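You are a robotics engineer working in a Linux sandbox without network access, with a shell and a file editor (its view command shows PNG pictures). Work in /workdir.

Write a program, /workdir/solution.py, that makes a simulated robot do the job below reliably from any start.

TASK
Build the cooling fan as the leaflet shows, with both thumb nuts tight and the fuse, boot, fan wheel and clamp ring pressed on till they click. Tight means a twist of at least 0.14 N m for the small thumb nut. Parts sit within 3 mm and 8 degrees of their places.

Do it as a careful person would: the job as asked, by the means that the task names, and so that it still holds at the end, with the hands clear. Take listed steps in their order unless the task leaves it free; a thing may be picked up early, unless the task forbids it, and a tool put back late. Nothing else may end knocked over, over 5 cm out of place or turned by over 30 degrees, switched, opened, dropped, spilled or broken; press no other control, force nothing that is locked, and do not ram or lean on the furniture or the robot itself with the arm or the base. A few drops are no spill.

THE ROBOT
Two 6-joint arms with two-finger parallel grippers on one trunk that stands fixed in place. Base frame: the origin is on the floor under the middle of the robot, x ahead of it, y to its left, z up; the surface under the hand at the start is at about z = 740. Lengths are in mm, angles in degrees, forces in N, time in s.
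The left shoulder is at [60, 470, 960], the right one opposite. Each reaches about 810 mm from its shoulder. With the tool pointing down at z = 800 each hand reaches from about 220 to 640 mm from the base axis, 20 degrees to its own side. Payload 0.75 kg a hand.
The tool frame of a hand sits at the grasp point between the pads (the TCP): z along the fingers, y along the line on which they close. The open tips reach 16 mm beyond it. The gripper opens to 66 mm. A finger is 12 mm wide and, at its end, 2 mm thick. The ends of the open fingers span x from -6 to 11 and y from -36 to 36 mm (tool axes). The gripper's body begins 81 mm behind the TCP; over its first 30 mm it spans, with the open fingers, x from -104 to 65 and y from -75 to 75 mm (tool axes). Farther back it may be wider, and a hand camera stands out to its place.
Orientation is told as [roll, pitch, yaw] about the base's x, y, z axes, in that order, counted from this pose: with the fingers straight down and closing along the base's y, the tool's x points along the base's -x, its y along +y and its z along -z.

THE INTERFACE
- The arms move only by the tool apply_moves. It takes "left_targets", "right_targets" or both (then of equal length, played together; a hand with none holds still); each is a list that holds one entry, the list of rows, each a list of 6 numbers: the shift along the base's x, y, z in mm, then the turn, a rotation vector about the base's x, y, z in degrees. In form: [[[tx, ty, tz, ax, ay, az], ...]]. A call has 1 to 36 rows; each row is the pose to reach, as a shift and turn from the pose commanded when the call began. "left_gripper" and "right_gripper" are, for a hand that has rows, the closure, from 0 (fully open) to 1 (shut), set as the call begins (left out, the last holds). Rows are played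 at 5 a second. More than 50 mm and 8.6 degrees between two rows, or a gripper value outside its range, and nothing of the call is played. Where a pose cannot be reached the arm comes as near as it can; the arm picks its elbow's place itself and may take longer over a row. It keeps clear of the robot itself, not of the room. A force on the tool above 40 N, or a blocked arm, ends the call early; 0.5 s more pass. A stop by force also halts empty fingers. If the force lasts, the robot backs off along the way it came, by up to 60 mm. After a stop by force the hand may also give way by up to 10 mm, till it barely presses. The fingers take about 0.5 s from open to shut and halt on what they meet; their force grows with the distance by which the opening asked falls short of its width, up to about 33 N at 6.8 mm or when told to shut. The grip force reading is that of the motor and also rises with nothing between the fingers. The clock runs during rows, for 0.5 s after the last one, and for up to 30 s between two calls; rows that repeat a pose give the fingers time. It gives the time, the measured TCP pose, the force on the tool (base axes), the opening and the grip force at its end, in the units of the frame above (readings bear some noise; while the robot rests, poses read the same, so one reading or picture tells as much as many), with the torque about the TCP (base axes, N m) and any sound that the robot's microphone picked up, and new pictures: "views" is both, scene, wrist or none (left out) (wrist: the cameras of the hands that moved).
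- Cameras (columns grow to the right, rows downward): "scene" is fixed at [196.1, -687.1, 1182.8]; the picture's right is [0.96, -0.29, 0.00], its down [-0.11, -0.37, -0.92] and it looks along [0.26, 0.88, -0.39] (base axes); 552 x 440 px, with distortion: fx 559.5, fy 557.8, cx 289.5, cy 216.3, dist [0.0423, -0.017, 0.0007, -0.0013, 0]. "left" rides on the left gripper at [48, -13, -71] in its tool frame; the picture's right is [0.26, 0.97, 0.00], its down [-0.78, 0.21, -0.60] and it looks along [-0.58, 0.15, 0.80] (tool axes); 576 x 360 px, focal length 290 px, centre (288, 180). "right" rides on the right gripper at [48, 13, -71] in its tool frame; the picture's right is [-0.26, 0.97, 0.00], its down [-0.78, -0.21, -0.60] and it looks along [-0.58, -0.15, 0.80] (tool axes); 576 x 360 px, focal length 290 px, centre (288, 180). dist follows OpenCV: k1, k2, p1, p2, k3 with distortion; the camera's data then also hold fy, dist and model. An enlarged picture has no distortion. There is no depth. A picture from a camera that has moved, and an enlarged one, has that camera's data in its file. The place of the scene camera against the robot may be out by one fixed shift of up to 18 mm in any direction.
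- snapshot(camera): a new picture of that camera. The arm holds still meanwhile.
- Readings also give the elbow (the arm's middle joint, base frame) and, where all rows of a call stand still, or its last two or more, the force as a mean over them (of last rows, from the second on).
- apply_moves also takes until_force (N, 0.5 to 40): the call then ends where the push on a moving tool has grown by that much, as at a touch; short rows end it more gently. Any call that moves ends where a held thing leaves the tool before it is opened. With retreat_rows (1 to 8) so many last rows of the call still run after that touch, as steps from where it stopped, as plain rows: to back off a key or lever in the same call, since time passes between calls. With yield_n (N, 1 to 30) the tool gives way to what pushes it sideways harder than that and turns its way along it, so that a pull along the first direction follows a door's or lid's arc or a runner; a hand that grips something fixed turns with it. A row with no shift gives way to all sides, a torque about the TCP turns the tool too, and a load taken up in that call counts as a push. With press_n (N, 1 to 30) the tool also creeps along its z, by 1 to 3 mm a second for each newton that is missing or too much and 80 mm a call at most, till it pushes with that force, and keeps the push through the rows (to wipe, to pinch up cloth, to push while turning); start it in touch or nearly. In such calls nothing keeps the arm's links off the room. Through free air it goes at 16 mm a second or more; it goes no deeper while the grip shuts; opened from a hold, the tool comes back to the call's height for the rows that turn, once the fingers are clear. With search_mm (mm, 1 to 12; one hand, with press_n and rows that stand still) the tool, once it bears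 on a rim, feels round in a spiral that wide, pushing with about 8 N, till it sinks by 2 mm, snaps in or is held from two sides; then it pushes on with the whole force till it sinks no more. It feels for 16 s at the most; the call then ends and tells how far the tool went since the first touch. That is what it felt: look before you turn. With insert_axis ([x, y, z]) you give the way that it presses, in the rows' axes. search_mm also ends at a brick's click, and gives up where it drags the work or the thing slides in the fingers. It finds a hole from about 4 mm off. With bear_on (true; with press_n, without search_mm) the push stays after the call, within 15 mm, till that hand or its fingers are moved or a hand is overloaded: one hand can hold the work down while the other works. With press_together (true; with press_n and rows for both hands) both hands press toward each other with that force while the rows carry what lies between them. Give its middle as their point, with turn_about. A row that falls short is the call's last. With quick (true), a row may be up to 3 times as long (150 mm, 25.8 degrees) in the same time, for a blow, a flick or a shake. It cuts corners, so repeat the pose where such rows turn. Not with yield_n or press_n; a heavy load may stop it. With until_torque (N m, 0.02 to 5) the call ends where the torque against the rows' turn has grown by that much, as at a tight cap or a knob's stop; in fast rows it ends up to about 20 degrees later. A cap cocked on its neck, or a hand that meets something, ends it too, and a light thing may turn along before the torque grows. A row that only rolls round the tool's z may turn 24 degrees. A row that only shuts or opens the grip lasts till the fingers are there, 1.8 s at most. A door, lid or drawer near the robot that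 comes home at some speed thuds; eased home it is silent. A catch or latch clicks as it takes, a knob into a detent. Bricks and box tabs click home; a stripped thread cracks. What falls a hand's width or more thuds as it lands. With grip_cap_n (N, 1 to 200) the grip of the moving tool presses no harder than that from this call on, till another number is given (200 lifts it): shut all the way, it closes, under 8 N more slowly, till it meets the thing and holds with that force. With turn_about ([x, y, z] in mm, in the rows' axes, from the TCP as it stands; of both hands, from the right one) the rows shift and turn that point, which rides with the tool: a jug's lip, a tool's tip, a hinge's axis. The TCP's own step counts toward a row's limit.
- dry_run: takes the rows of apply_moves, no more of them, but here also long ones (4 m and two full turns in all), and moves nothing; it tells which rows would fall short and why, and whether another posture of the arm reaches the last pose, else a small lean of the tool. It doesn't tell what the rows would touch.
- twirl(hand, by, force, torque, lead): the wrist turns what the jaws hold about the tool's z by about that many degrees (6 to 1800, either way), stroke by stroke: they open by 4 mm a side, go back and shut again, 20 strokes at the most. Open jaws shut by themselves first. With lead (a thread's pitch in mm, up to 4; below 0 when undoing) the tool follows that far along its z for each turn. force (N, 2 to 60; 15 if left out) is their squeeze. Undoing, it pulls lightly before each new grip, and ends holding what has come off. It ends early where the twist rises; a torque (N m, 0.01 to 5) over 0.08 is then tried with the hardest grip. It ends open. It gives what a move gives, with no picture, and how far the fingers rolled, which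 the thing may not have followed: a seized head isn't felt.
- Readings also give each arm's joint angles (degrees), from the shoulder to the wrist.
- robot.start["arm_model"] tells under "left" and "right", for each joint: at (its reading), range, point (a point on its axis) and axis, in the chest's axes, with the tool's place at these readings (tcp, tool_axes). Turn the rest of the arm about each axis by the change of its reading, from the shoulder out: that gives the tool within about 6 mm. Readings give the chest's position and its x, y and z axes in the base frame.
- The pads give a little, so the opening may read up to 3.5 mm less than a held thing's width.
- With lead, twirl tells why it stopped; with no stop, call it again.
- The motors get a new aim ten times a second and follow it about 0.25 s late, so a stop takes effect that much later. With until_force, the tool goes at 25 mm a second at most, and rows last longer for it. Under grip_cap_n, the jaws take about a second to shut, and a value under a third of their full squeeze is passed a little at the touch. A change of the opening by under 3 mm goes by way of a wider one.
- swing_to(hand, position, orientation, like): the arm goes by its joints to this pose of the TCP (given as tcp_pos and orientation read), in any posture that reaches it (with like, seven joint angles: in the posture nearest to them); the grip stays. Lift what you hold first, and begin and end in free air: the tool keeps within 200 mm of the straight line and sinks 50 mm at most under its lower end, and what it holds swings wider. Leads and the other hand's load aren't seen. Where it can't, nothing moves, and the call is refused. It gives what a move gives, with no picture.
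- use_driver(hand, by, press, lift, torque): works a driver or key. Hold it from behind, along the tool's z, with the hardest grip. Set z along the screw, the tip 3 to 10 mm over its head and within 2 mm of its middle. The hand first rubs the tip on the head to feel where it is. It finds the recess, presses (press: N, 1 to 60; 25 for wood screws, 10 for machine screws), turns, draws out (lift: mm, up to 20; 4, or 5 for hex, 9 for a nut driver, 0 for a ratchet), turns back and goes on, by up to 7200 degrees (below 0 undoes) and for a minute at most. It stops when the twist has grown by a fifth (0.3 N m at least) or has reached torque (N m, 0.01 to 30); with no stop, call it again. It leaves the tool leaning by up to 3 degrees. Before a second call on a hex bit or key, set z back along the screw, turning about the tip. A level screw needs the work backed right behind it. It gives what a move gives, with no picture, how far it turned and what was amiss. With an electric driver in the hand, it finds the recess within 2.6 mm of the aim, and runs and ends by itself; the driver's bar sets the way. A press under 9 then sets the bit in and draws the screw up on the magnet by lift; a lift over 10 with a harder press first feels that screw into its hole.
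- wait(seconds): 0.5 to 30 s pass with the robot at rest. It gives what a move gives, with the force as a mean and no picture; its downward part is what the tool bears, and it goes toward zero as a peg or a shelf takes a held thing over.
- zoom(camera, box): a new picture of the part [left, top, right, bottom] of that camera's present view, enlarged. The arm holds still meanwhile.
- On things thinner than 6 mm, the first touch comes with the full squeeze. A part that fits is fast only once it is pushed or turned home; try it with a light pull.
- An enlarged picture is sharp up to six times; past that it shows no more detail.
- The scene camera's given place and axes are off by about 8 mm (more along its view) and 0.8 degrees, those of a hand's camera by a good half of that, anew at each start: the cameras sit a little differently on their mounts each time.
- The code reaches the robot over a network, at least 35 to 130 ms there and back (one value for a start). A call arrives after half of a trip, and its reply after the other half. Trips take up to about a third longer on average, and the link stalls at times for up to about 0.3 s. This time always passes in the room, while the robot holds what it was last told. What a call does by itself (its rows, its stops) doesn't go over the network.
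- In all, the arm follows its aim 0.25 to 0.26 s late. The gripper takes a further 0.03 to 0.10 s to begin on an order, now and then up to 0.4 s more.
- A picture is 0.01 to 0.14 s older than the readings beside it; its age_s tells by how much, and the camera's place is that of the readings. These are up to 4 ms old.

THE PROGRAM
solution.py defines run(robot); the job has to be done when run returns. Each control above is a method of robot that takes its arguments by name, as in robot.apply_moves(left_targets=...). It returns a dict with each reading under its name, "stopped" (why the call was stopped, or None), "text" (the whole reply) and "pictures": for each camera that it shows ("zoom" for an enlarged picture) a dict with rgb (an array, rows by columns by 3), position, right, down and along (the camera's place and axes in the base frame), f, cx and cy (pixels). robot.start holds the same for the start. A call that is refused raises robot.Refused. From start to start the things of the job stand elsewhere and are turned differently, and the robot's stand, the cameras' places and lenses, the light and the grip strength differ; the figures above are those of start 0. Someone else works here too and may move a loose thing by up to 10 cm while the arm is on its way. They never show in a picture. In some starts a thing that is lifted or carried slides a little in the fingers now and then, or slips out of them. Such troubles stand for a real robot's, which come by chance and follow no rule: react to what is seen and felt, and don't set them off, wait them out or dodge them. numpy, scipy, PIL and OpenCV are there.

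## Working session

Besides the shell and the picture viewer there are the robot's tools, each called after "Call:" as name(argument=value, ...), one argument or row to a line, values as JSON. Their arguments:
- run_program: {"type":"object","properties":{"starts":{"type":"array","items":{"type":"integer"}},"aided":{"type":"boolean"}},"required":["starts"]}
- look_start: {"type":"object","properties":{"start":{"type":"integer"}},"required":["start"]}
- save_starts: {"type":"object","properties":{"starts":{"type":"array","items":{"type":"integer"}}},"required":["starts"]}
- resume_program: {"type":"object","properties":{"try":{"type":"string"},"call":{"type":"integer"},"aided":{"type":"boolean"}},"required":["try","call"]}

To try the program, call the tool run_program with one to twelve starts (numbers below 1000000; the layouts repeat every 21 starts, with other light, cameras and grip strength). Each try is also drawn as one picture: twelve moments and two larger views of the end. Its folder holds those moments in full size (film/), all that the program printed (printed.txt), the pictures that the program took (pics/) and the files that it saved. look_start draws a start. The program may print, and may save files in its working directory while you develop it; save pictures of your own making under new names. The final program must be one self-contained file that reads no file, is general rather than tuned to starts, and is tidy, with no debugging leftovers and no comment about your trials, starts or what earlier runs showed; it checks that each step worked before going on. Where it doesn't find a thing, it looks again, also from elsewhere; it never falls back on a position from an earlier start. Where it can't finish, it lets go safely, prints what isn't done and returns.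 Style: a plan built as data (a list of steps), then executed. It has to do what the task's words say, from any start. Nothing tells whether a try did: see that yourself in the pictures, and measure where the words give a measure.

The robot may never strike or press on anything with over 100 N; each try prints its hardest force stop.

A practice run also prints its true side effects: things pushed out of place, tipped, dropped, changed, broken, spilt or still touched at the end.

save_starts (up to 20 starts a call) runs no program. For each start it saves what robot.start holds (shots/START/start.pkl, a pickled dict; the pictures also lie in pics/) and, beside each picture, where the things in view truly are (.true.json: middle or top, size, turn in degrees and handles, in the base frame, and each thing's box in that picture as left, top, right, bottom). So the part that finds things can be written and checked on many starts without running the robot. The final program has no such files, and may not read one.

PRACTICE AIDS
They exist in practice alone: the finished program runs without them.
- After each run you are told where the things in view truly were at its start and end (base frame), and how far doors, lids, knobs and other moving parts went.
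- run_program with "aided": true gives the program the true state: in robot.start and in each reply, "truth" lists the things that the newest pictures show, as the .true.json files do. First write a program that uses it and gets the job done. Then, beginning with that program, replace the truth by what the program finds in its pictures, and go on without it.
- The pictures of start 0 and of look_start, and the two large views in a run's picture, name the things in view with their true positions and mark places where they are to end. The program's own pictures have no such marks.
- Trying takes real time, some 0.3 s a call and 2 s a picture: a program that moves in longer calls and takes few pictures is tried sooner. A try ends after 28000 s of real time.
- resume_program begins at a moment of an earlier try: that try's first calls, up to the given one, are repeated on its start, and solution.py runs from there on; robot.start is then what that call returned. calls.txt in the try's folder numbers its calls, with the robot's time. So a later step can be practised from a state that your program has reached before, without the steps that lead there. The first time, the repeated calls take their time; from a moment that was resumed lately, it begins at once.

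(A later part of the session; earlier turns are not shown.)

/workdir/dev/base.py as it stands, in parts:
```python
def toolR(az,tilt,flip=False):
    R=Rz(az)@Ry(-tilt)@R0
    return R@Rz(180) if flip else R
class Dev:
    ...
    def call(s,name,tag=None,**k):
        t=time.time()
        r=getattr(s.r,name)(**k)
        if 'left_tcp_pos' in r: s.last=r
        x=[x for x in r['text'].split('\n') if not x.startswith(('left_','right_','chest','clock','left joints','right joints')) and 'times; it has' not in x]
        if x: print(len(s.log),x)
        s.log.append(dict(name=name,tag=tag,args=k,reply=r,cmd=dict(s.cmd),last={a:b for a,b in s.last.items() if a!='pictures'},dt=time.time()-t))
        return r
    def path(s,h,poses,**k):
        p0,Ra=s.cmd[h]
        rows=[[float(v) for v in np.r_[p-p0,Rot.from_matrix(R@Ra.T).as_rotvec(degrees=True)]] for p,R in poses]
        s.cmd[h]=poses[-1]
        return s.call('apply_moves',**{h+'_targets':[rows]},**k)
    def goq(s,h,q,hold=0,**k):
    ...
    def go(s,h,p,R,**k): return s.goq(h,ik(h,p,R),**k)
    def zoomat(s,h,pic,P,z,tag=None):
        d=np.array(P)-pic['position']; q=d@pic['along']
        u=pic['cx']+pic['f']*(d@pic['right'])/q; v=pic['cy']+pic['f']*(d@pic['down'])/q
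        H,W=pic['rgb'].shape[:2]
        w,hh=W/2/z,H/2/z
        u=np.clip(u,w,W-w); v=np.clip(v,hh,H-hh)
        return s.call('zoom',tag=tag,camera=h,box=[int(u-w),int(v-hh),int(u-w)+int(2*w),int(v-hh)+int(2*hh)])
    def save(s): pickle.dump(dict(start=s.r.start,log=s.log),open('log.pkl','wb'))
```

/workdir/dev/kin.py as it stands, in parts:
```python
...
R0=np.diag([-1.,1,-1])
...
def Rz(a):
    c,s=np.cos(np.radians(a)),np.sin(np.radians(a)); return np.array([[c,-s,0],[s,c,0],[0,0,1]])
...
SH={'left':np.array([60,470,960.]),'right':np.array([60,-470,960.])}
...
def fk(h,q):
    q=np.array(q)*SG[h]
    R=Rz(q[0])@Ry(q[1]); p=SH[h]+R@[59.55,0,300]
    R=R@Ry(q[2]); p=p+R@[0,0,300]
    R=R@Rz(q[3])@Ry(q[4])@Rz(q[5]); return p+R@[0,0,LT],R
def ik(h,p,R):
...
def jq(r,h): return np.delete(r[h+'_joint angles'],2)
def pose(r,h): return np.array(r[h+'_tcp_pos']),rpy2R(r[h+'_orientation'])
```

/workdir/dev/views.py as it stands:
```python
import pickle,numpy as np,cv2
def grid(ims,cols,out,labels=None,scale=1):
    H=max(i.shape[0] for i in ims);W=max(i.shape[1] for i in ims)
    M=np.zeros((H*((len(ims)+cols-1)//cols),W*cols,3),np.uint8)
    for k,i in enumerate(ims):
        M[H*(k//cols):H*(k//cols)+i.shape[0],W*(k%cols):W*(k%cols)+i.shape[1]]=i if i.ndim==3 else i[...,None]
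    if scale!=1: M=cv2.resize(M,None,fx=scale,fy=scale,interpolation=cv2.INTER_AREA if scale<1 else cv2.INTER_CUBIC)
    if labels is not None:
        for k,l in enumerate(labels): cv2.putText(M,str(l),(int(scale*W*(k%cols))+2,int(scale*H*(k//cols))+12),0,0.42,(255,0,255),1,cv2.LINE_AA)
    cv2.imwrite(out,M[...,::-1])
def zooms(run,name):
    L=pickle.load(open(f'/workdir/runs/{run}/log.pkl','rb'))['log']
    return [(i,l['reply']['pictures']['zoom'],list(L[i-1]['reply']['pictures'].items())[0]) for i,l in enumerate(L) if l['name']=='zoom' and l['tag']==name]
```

View /tmp/a.png

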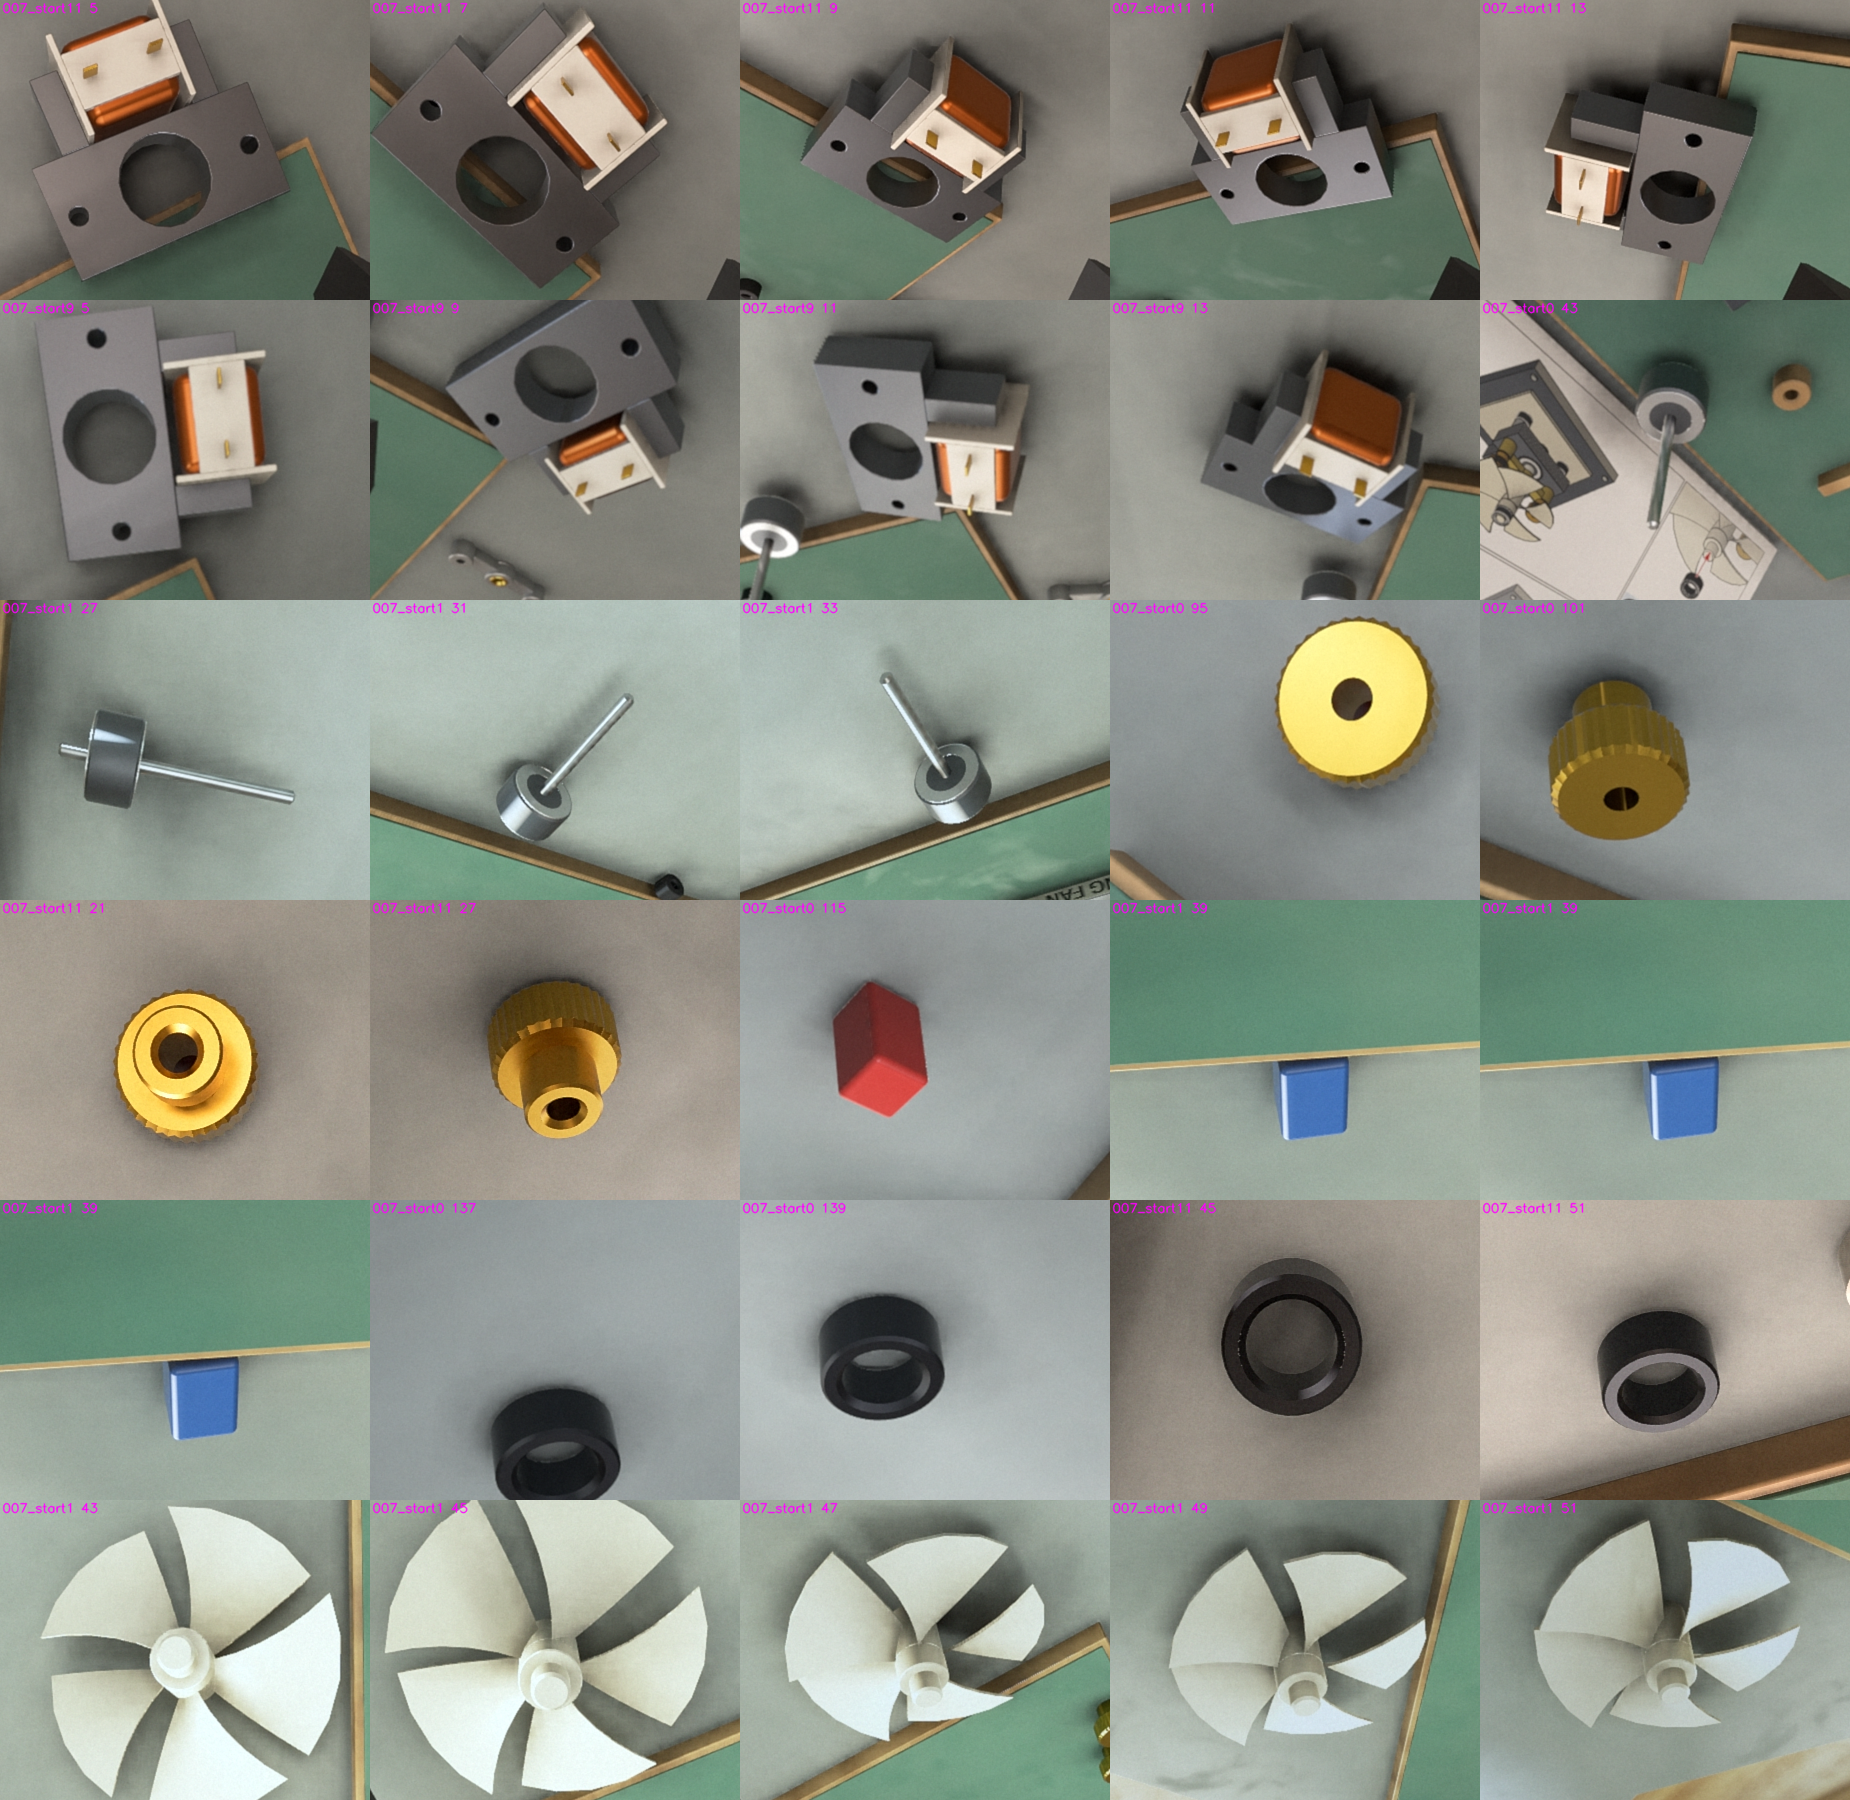

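View /tmp/b.png

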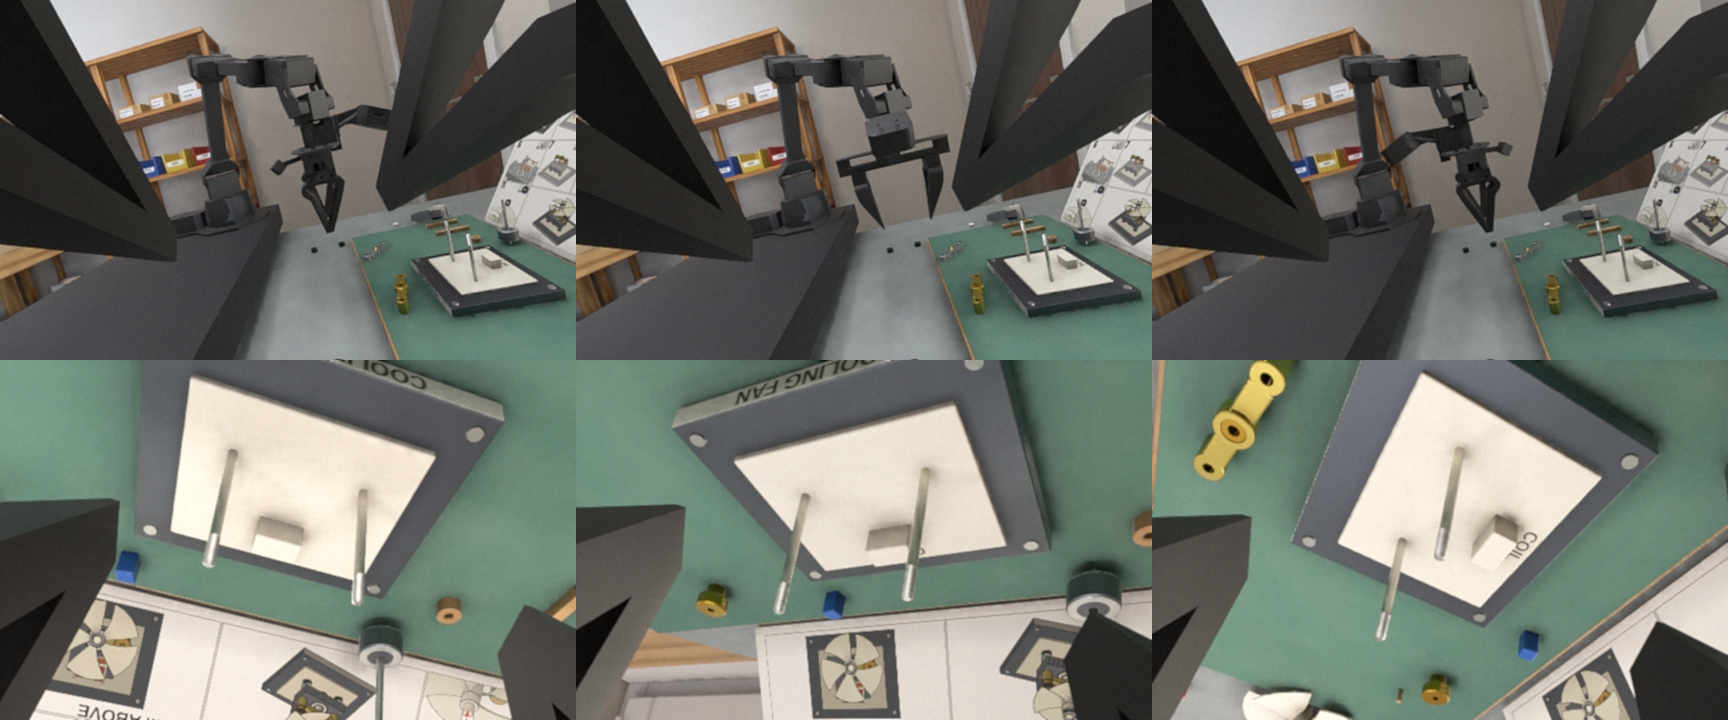

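```bash
cd /workdir
cat dev/kin.py dev/base.py - > solution.py <<'E'
def run(robot):
    D=Dev(robot); t0=time.time()
    for h in SH: D.cmd[h]=(D.cmd[h][0],R0)
    D.go('left',[330,400,980],R0)
    h='right'
    if robot.start['right_tcp_pos'][1]<-200:
        q=ik(h,[550,-30,900],toolR(40,35))
        D.goq(h,q,tag='arrive',hold=5)
        for k in list(range(1,21))+list(range(19,0,-1)):
            D.goq(h,q+np.array([0,0,0,0,0,.1])*k,tag='q6')
        for k in list(range(1,21))+list(range(19,0,-1)):
            D.goq(h,q+np.array([0.05,0,0,0,0,0])*k,tag='q1')
        for k in range(6): D.goq(h,q,tag='same')
    else:
        p=np.array([550,-30,900.]);R=toolR(40,35)
        D.go(h,p,R,tag='arrive',hold=5)
        for k in list(range(1,21))+list(range(19,-15,-1)):
            D.go(h,p+[0,0,-.7*k],R,tag='z')
        D.go('right',[330,-200,930],toolR(105,53))
        for yaw,g in ((0,0),(0,1),(-90,.7),(-180,.7)):
            D.go('left',[330,70,900],toolR(yaw,0),hold=2,left_gripper=g)
            r=D.call('snapshot',camera='right',tag='gripper')
            D.zoomat('right',r['pictures']['right'],[330,70,970],2,tag='gz')
            D.zoomat('right',r['pictures']['right'],[330,70,920],4,tag='gz')
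    D.save()
    print(time.time()-t0)
E
```

```text
(no output)
```

Call:
run_program(
  starts=[0,2],
  aided=true,
)

```text
start 0: the program ran to its end; ended at 64 s after 73 calls; force stops 0; side effects: none; picture: runs/008_start0/film.png
truly, at the start (base frame, mm): rubber grommet middle [341.0, 375.0, 745.0], turned -12.0 degrees; rubber grommet middle [273.0, 372.0, 745.0], turned -56.0 degrees; silver bearing bracket middle [404.0, 267.0, 758.0], turned -134.0 degrees; motor stator middle [570.0, 418.0, 765.0], turned -119.0 degrees; motor rotor middle [619.0, 202.0, 793.0], turned 175.0 degrees; nylon collar middle [487.0, 434.0, 744.0], turned 128.0 degrees; gold bearing bracket middle [406.0, 97.0, 762.0], turned 75.0 degrees; small thumb nut middle [326.0, -149.0, 749.0], turned -47.0 degrees; small thumb nut middle [587.0, -55.0, 761.0], turned -121.0 degrees; red thermal fuse middle [404.0, -228.0, 748.0], turned -15.0 degrees; blue terminal boot middle [613.0, 32.0, 760.0], turned 100.0 degrees; fan wheel middle [511.0, -193.0, 761.0], turned -176.0 degrees; clamp ring middle [300.0, -5.0, 744.0], turned 11.0 degrees; fan bracket middle [512.0, 110.0, 794.0], turned -90.0 degrees; fan job board middle [505.0, 110.0, 752.0], turned -90.0 degrees; fan leaflet middle [753.0, 138.0, 873.0], turned -90.0 degrees
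truly, at the end (base frame, mm): rubber grommet middle [341.0, 375.0, 745.0], turned -12.0 degrees; rubber grommet middle [273.0, 372.0, 745.0], turned -56.0 degrees; silver bearing bracket middle [404.0, 267.0, 758.0], turned -134.0 degrees; motor stator middle [570.0, 418.0, 765.0], turned -119.0 degrees; motor rotor middle [619.0, 202.0, 793.0], turned 175.0 degrees; nylon collar middle [487.0, 434.0, 744.0], turned 128.0 degrees; gold bearing bracket middle [406.0, 97.0, 762.0], turned 75.0 degrees; small thumb nut middle [326.0, -149.0, 749.0], turned -47.0 degrees; small thumb nut middle [587.0, -55.0, 761.0], turned -121.0 degrees; red thermal fuse middle [404.0, -228.0, 748.0], turned -15.0 degrees; blue terminal boot middle [613.0, 32.0, 760.0], turned 100.0 degrees; fan wheel middle [511.0, -193.0, 761.0], turned -176.0 degrees; clamp ring middle [300.0, -5.0, 744.0], turned 11.0 degrees; fan bracket middle [512.0, 110.0, 794.0], turned -90.0 degrees; fan job board middle [505.0, 110.0, 752.0], turned -90.0 degrees; fan leaflet middle [753.0, 138.0, 873.0], turned -90.0 degrees
58 ['taken']
62 ['taken']
66 ['taken']
70 ['taken']
40.06257367134094

start 2: the program ran to its end; ended at 72 s after 86 calls; force stops 0; side effects: none; picture: runs/008_start2/film.png
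truly, at the start (base frame, mm): rubber grommet middle [600.0, 209.0, 757.0], turned 4.0 degrees; rubber grommet middle [517.0, 204.0, 757.0], turned 82.0 degrees; silver bearing bracket middle [491.0, 2.0, 758.0], turned 12.0 degrees; motor stator middle [434.0, 81.0, 762.0], turned 85.0 degrees; motor rotor middle [654.0, 262.0, 781.0], turned -177.0 degrees; nylon collar middle [577.0, -184.0, 756.0], turned 27.0 degrees; gold bearing bracket middle [501.0, -71.0, 762.0], turned -105.0 degrees; small thumb nut middle [501.0, -365.0, 749.0], turned -30.0 degrees; small thumb nut middle [414.0, -55.0, 749.0], turned 85.0 degrees; red thermal fuse middle [612.0, -151.0, 760.0], turned 4.0 degrees; blue terminal boot middle [618.0, -345.0, 748.0], turned 157.0 degrees; fan wheel middle [502.0, -285.0, 772.0], turned -1.0 degrees; clamp ring middle [453.0, -172.0, 749.0], turned 86.0 degrees; fan bracket middle [612.0, -40.0, 794.0], turned -90.0 degrees; fan job board middle [605.0, -40.0, 752.0], turned -90.0 degrees
truly, at the end (base frame, mm): rubber grommet middle [600.0, 209.0, 757.0], turned 4.0 degrees; rubber grommet middle [517.0, 204.0, 757.0], turned 82.0 degrees; silver bearing bracket middle [491.0, 2.0, 758.0], turned 12.0 degrees; motor stator middle [434.0, 81.0, 762.0], turned 85.0 degrees; motor rotor middle [654.0, 262.0, 781.0], turned -177.0 degrees; nylon collar middle [577.0, -184.0, 756.0], turned 27.0 degrees; gold bearing bracket middle [501.0, -71.0, 762.0], turned -105.0 degrees; small thumb nut middle [501.0, -365.0, 749.0], turned -30.0 degrees; small thumb nut middle [414.0, -55.0, 749.0], turned 85.0 degrees; red thermal fuse middle [612.0, -151.0, 760.0], turned 4.0 degrees; blue terminal boot middle [618.0, -345.0, 748.0], turned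 157.0 degrees; fan wheel middle [502.0, -285.0, 772.0], turned -1.0 degrees; clamp ring middle [453.0, -172.0, 749.0], turned 86.0 degrees; fan bracket middle [612.0, -40.0, 794.0], turned -90.0 degrees; fan job board middle [605.0, -40.0, 752.0], turned -90.0 degrees; fan leaflet middle [874.0, 7.0, 873.0], turned -89.0 degrees
38.65460205078125
```

```bash
cd /workdir; python3 - <<'E'
import sys; sys.path.insert(0,'/workdir/dev')
from kin import *
np.set_printoptions(precision=2,suppress=True,linewidth=250,sign=' ',floatmode='fixed')
h='right'
L=pickle.load(open('/workdir/runs/008_start2/log.pkl','rb'))['log'][1:]
q0=ik(h,*L[0]['cmd'][h])
for tag,j in(('q6',5),('q1',0),('same',0)):
    S=[l for l in L if l['tag']==tag]
    Q=np.array([jq(l['reply'],h)-q0 for l in S])
    print(tag,Q[:,j]); print('range',np.ptp(Q,axis=0))
    if j==5: print('tz',np.array([np.dot(l['reply']['right_torque'],l['cmd'][h][1][:,2]) for l in S]))
    else: print('ft',np.array([np.dot(l['reply']['right_wrist_force'],[-.67,.74,0]) for l in S]).round(1))
L=pickle.load(open('/workdir/runs/008_start0/log.pkl','rb'))['log'][1:]
for l in [l for l in L if l['tag']=='z'][::2]:
    r=l['reply']; print(l['cmd'][h][0][2].round(1),r['right_tcp_pos'],r['right_orientation'],(jq(r,h)-ik(h,*l['cmd'][h]))[[1,2,4]],r['right_wrist_force'])
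E
```

```text
q6 [-0.51 -0.51 -0.51 -0.51 -0.51 -0.51  0.19  0.19  0.19  0.19  0.19  0.19  0.89  0.89  0.89  0.89  0.89  0.89  0.89  1.79  1.79  1.39  1.39  1.39  1.39  1.39  1.09  1.09  1.09  1.09  0.79  0.79  0.79  0.49  0.49  0.49  0.49  0.19  0.19]
range [ 0.10  0.60  1.00  0.90  0.60  2.30]
tz [ 0.01 -0.00 -0.05 -0.03 -0.02 -0.02  0.01  0.04 -0.00  0.02 -0.04 -0.05  0.04  0.02  0.04  0.04  0.03  0.02  0.03  0.03  0.02 -0.03 -0.05 -0.05 -0.03 -0.05  0.01  0.04  0.01  0.01  0.03  0.05  0.05  0.01  0.01  0.03  0.05  0.06  0.04]
q1 [-0.13 -0.03 -0.03  0.07  0.07  0.17  0.17  0.17  0.17  0.17  0.27  0.37  0.47  0.47  0.57  0.57  0.67  0.67  0.67  0.67  0.67  0.67  0.67  0.67  0.67  0.67  0.67  0.67  0.67  0.67  0.57  0.57  0.47  0.47  0.47  0.37  0.37  0.27  0.17]
range [ 0.80  0.00  0.40  0.90  0.90  1.30]
ft [-0.10  0.20 -0.30 -0.20 -0.30  0.40 -0.50  1.00  0.00  0.00 -0.50  0.40 -0.20 -0.30 -1.00 -0.60  0.00  0.20  0.10 -0.20  1.10 -0.10 -0.10  0.20  0.10  0.10  0.10  0.00  0.40  0.30  0.90 -0.00  0.20 -0.10 -0.30  0.50 -0.50  0.10  0.20]
same [ 0.17  0.17  0.17  0.17  0.17  0.17]
range [ 0.00  0.00  0.00  0.00  0.00  0.10]
ft [-0.40  1.10  0.10 -0.50  0.10 -0.10]
899.3 [549.0, -32.8, 903.4] [0.5, -34.1, 40.0] [-0.38 -0.50  1.84] [1.4, 1.1, 2.0]
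897.9 [548.9, -32.5, 903.0] [0.5, -34.1, 40.0] [-0.36 -0.62  1.94] [-0.2, -0.9, 1.7]
896.5 [548.9, -32.6, 900.5] [0.4, -34.0, 40.0] [-0.25 -0.74  2.04] [-1.2, -1.0, 2.3]
895.1 [549.0, -32.1, 899.8] [0.5, -34.1, 40.0] [-0.23 -0.85  2.05] [0.2, 0.0, 2.0]
893.7 [549.3, -31.9, 898.0] [0.5, -34.0, 40.0] [-0.22 -0.87  2.05] [-0.5, -0.3, 3.0]
892.3 [549.3, -32.1, 896.4] [0.5, -33.9, 40.0] [-0.11 -0.98  2.25] [-1.9, -1.7, 1.5]
890.9 [549.5, -31.6, 895.2] [0.5, -34.0, 40.1] [-0.09 -1.09  2.24] [-1.5, -0.7, 1.9]
889.5 [549.4, -31.3, 894.3] [0.5, -34.1, 40.1] [-0.18 -1.00  2.04] [0.9, 1.4, 1.9]
888.1 [549.4, -31.3, 893.8] [0.5, -34.2, 40.1] [-0.17 -1.01  2.04] [1.0, 1.5, 2.4]
886.7 [549.5, -31.6, 891.9] [0.5, -34.2, 40.1] [-0.26 -0.91  1.94] [0.8, 0.5, 2.0]
886.7 [549.2, -31.5, 890.7] [0.5, -34.1, 40.1] [-0.16 -0.71  1.84] [-2.8, -2.1, 1.3]
888.1 [548.9, -31.9, 889.9] [0.5, -34.0, 40.1] [-0.07 -0.71  1.74] [-3.6, -2.7, 1.0]
889.5 [548.6, -32.1, 889.5] [0.5, -33.9, 40.1] [ 0.12 -0.60  1.64] [-3.7, -3.6, 0.1]
890.9 [549.1, -32.9, 889.0] [0.2, -33.8, 40.2] [ 0.21 -0.49  1.54] [1.1, 0.1, 0.6]
892.3 [548.6, -33.0, 888.9] [0.1, -33.6, 40.2] [ 0.29 -0.38  1.45] [-4.4, -4.3, -0.3]
893.7 [548.4, -33.2, 888.8] [0.1, -33.5, 40.2] [ 0.38 -0.27  1.45] [-2.0, -2.9, -0.7]
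895.1 [548.1, -33.5, 888.7] [0.1, -33.4, 40.2] [ 0.47 -0.25  1.45] [-0.6, -0.9, -0.7]
896.5 [547.8, -33.7, 889.0] [0.1, -33.2, 40.2] [ 0.55 -0.24  1.54] [-3.5, -4.0, -2.3]
897.9 [547.8, -33.7, 889.3] [0.1, -33.1, 40.2] [ 0.64 -0.22  1.44] [-2.1, -2.6, -1.4]
899.3 [547.7, -33.7, 889.8] [0.1, -33.0, 40.2] [ 0.72 -0.20  1.54] [-3.7, -3.7, -1.5]
900.7 [547.4, -33.9, 890.6] [0.1, -32.9, 40.2] [ 0.70 -0.18  1.63] [-3.4, -3.5, -0.7]
902.1 [547.3, -34.1, 891.0] [0.1, -32.8, 40.2] [ 0.78 -0.15  1.53] [-2.6, -2.7, -2.0]
903.5 [548.6, -33.0, 894.4] [0.1, -33.1, 40.2] [ 0.86 -0.63  1.62] [1.5, 1.3, -0.8]
904.9 [548.3, -33.2, 894.5] [0.1, -33.0, 40.2] [ 0.94 -0.50  1.52] [1.0, 1.2, -1.2]
906.3 [548.0, -33.5, 894.8] [0.1, -32.8, 40.2] [ 1.02 -0.47  1.61] [-2.5, -3.0, -1.7]
907.7 [548.1, -33.4, 896.1] [0.1, -32.8, 40.2] [ 1.10 -0.54  1.70] [-2.7, -1.7, -2.8]
909.1 [548.1, -33.2, 897.3] [0.1, -32.8, 40.2] [ 1.07 -0.60  1.69] [-2.8, -2.2, -2.3]
```

```bash
cd /workdir; python3 - <<'E'
import sys; sys.path.insert(0,'/workdir/dev')
from kin import *
from views import *
np.set_printoptions(precision=1,suppress=True,linewidth=250,sign=' ',floatmode='fixed')
h='right'
L=pickle.load(open('/workdir/runs/008_start2/log.pkl','rb'))['log'][1:]
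q0=ik(h,*L[0]['cmd'][h])
prev=None
for l in L[:80]:
    r=l['reply']; q=jq(r,h)-q0
    if prev is None or np.abs(q-prev).max()>0.15 or (l['tag']=='q1' and abs(q[0]-prev[0])>.05):
        print(l['tag'],(ik(h,*l['cmd'][h])-q0)[[0,5]].round(2).tolist(),q,r['right_tcp_pos'],r['right_orientation'],r['right_wrist_force']); prev=q
L=pickle.load(open('/workdir/runs/008_start0/log.pkl','rb'))['log']
ims=[(255*(l['reply']['pictures']['zoom']['rgb'][::-1,::-1][:,80:500]/255.)**.6).astype(np.uint8) for l in L if l['tag']=='gz']
grid(ims[::2]+ims[1::2],4,'/tmp/a.png')
E
```

```text
arrive [0.0, 0.0] [-0.2 -0.1  0.5  0.3  1.0 -0.5] [547.7, -33.9, 896.1] [0.0, -33.7, 40.1] [-6.4, -6.6, 0.9]
q6 [0.0, 0.3] [-0.1 -0.0  0.4  0.5  0.9 -0.5] [547.6, -33.7, 895.7] [0.2, -33.7, 39.9] [-7.2, -6.0, 0.1]
q6 [0.0, 0.6] [-0.1  0.1  0.2  0.6  0.9 -0.5] [548.0, -33.3, 896.1] [0.3, -33.8, 39.9] [-6.6, -6.5, 0.5]
q6 [0.0, 0.7] [-0.1  0.4 -0.5  0.3  1.5  0.2] [549.0, -32.7, 896.6] [0.4, -33.7, 39.3] [-6.7, -4.7, 0.0]
q6 [0.0, 1.1] [-0.1  0.4 -0.5  0.5  1.2  0.2] [549.5, -31.6, 897.1] [0.7, -34.0, 39.1] [-0.3, 0.2, 1.6]
q6 [0.0, 1.3] [-0.1  0.4 -0.5  0.2  1.2  0.9] [549.9, -32.2, 897.0] [0.8, -33.9, 38.5] [-3.8, -3.8, 0.0]
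q6 [0.0, 2.0] [-0.1  0.5 -0.6 -0.3  1.3  1.8] [550.2, -32.6, 896.5] [0.9, -33.9, 37.8] [-1.4, -1.8, 0.6]
q6 [0.0, 1.8] [-0.1  0.5 -0.6  0.0  1.3  1.4] [549.6, -32.0, 896.0] [1.0, -33.8, 38.1] [-5.5, -4.4, 0.1]
q6 [0.0, 1.3] [-0.1  0.6 -0.6  0.1  1.3  1.1] [549.7, -31.8, 895.8] [0.8, -33.8, 38.5] [1.2, 1.0, 0.7]
q6 [0.0, 0.9] [-0.1  0.6 -0.6  0.0  1.3  0.8] [549.3, -31.8, 895.2] [0.5, -33.8, 38.9] [1.5, 0.8, 1.3]
q6 [0.0, 0.6] [-0.1  0.6 -0.6  0.0  1.2  0.5] [549.2, -31.8, 894.8] [0.3, -33.8, 39.3] [-0.4, -0.2, 1.6]
q6 [0.0, 0.2] [-0.1  0.6 -0.5  0.0  1.2  0.2] [549.1, -32.1, 894.5] [0.1, -33.7, 39.6] [0.1, -0.3, 0.6]
q1 [0.1, -0.0] [-0.0  0.7 -0.5  0.0  1.2  0.1] [549.2, -32.1, 894.3] [0.0, -33.7, 39.8] [-2.1, -1.6, 1.1]
q1 [0.2, -0.0] [ 0.1  0.7 -0.5 -0.1  1.2  0.1] [548.8, -31.4, 894.3] [-0.1, -33.7, 40.0] [1.3, 0.9, 0.8]
q1 [0.3, -0.0] [ 0.2  0.7 -0.4  0.3  1.0 -0.4] [547.2, -29.3, 894.0] [0.1, -33.9, 40.2] [3.9, 4.1, 1.4]
q1 [0.55, -0.0] [ 0.3  0.7 -0.4  0.2  1.0 -0.4] [546.0, -28.0, 893.3] [0.0, -33.8, 40.5] [0.9, 0.1, 0.4]
q1 [0.6, 0.0] [ 0.4  0.7 -0.4  0.2  1.0 -0.4] [545.9, -28.0, 893.3] [0.0, -33.8, 40.6] [-0.2, 0.3, 0.1]
q1 [0.65, 0.0] [ 0.5  0.7 -0.4  0.1  1.0 -0.4] [545.1, -27.4, 893.1] [-0.2, -33.8, 40.8] [0.6, 0.3, -0.2]
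q1 [0.75, -0.0] [ 0.6  0.7 -0.3  0.0  1.0 -0.4] [544.2, -26.6, 893.0] [-0.3, -33.7, 40.9] [0.1, -1.2, -0.5]
q1 [0.85, -0.0] [ 0.7  0.7 -0.3 -0.1  1.0 -0.2] [543.5, -25.8, 893.0] [-0.2, -33.7, 40.9] [1.3, 1.2, 0.9]
q1 [0.95, -0.0] [ 0.7  0.7 -0.3  0.4  1.0 -0.7] [542.2, -24.9, 892.8] [0.0, -33.7, 41.1] [2.9, 2.8, 0.9]
q1 [0.85, -0.0] [ 0.7  0.7 -0.3  0.6  1.0 -0.9] [541.8, -24.7, 892.5] [0.0, -33.6, 41.2] [0.1, 0.0, 1.0]
q1 [0.75, -0.0] [ 0.7  0.7 -0.3  0.7  1.0 -1.1] [541.7, -24.6, 892.5] [0.0, -33.6, 41.4] [2.5, 2.4, -0.1]
q1 [0.7, 0.0] [ 0.7  0.7 -0.2  0.3  0.7 -0.5] [542.7, -25.0, 892.2] [-0.1, -33.8, 41.1] [4.3, 4.0, 1.1]
q1 [0.45, -0.0] [ 0.6  0.7 -0.1  0.2  0.6 -0.6] [543.5, -26.1, 891.8] [-0.1, -33.8, 41.1] [-2.6, -1.2, -0.9]
q1 [0.35, 0.0] [ 0.5  0.7 -0.4  0.3  1.4 -0.5] [543.5, -27.3, 892.7] [-0.1, -33.4, 40.8] [-7.1, -6.1, -0.2]
q1 [0.2, -0.0] [ 0.4  0.7 -0.5  0.3  1.4 -0.5] [544.7, -28.6, 893.0] [-0.1, -33.4, 40.7] [-4.1, -3.1, -1.0]
q1 [0.1, -0.0] [ 0.3  0.7 -0.5  0.3  1.5 -0.6] [545.7, -29.0, 893.2] [-0.1, -33.4, 40.7] [-3.9, -3.4, -0.6]
q1 [0.05, 0.0] [ 0.2  0.7 -0.5  0.2  1.4 -0.5] [546.9, -30.0, 893.3] [-0.2, -33.5, 40.5] [-0.5, -0.2, 0.9]
same [0.0, 0.0] [ 0.2  0.7 -0.5  0.0  1.3 -0.4] [547.2, -30.1, 893.4] [-0.2, -33.6, 40.5] [1.5, 0.8, 1.3]
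```

View /tmp/a.png

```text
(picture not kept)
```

```bash
cd /workdir; cat dev/kin.py dev/base.py - > solution.py <<'E'
def jac(h,q):
    p,R=fk(h,q); J=np.zeros((6,6))
    for j in range(6):
        d=np.zeros(6); d[j]=.01; p2,R2=fk(h,q+d)
        J[:3,j]=(p2-p)/.01; J[3:,j]=Rot.from_matrix(R2@R.T).as_rotvec(degrees=True)/.01
    return J
def run(robot):
    np.set_printoptions(precision=1,suppress=True,linewidth=250,sign=' ',floatmode='fixed')
    D=Dev(robot); t0=time.time()
    for h in SH: D.cmd[h]=(D.cmd[h][0],R0)
    D.go('left',[330,400,980],R0)
    h='right'
    f=open('out.txt','w')
    if robot.start['right_tcp_pos'][1]<-200:
        q=ik(h,[550,-30,900],toolR(40,35))
        D.goq(h,q,tag='arrive',hold=5)
        for name,kw in (('wig',{}),('hold',dict(hold=3)),('yield',dict(yield_n=30))):
            for k in list(range(1,9))+list(range(7,-1,-1)):
                qq=q+np.array([0,0,0,0,.15,0])*k
                if name=='wig': r=D.path(h,[fk(h,qq+[0,0,0,0,0,3]),fk(h,qq)])
                else: r=D.goq(h,qq,**kw)
                print(name,r['clock'],k,jq(r,h)-q,r['right_tcp_pos'],r['right_wrist_force'],file=f)
    else:
        rng=np.random.default_rng(1); F=np.array([.18,.65,.35,.2,.25,.3]); s=np.zeros(6)
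        def step(qc):
            nonlocal s
            a=ik(h,*pose(D.last,h)); c=ik(h,*D.cmd[h]); D.goq(h,qc); d=ik(h,*pose(D.last,h))-a
            s=np.clip(s+qc-c-d,-F,F); s=np.where(np.abs(d)>.3,np.sign(d)*F,s)
        for k in range(12):
            p=np.array([550,-30,900.])+rng.normal(size=3)*[15,15,5];R=toolR(40,35)
            qd=ik(h,p,R); step(qd); out=[]
            for i in range(7):
                P,RR=pose(D.last,h); qm=ik(h,P,RR); out.append(Rz(-42)@(p-P))
                if i==6: break
                e=np.r_[p-P,Rot.from_matrix(R@RR.T).as_rotvec(degrees=True)]; J=jac(h,qm); W=np.array([1,1,.4,.7,.7,.7])
                lam=np.array([3,5,3,.3,.5,.2])*(.3 if i==0 else 1)
                dq=np.linalg.lstsq(np.vstack([J*W[:,None],np.diag(lam)]),np.r_[e*W,np.zeros(6)],rcond=None)[0]
                eff=np.abs(dq)*np.linalg.norm(J*W[:,None],axis=0)
                step(ik(h,*D.cmd[h])+dq+(np.sign(dq)*F-s)*np.clip(eff/.7,0,1)*.85)
            print(*out,file=f)
    D.save()
E
```

```text
(no output)
```

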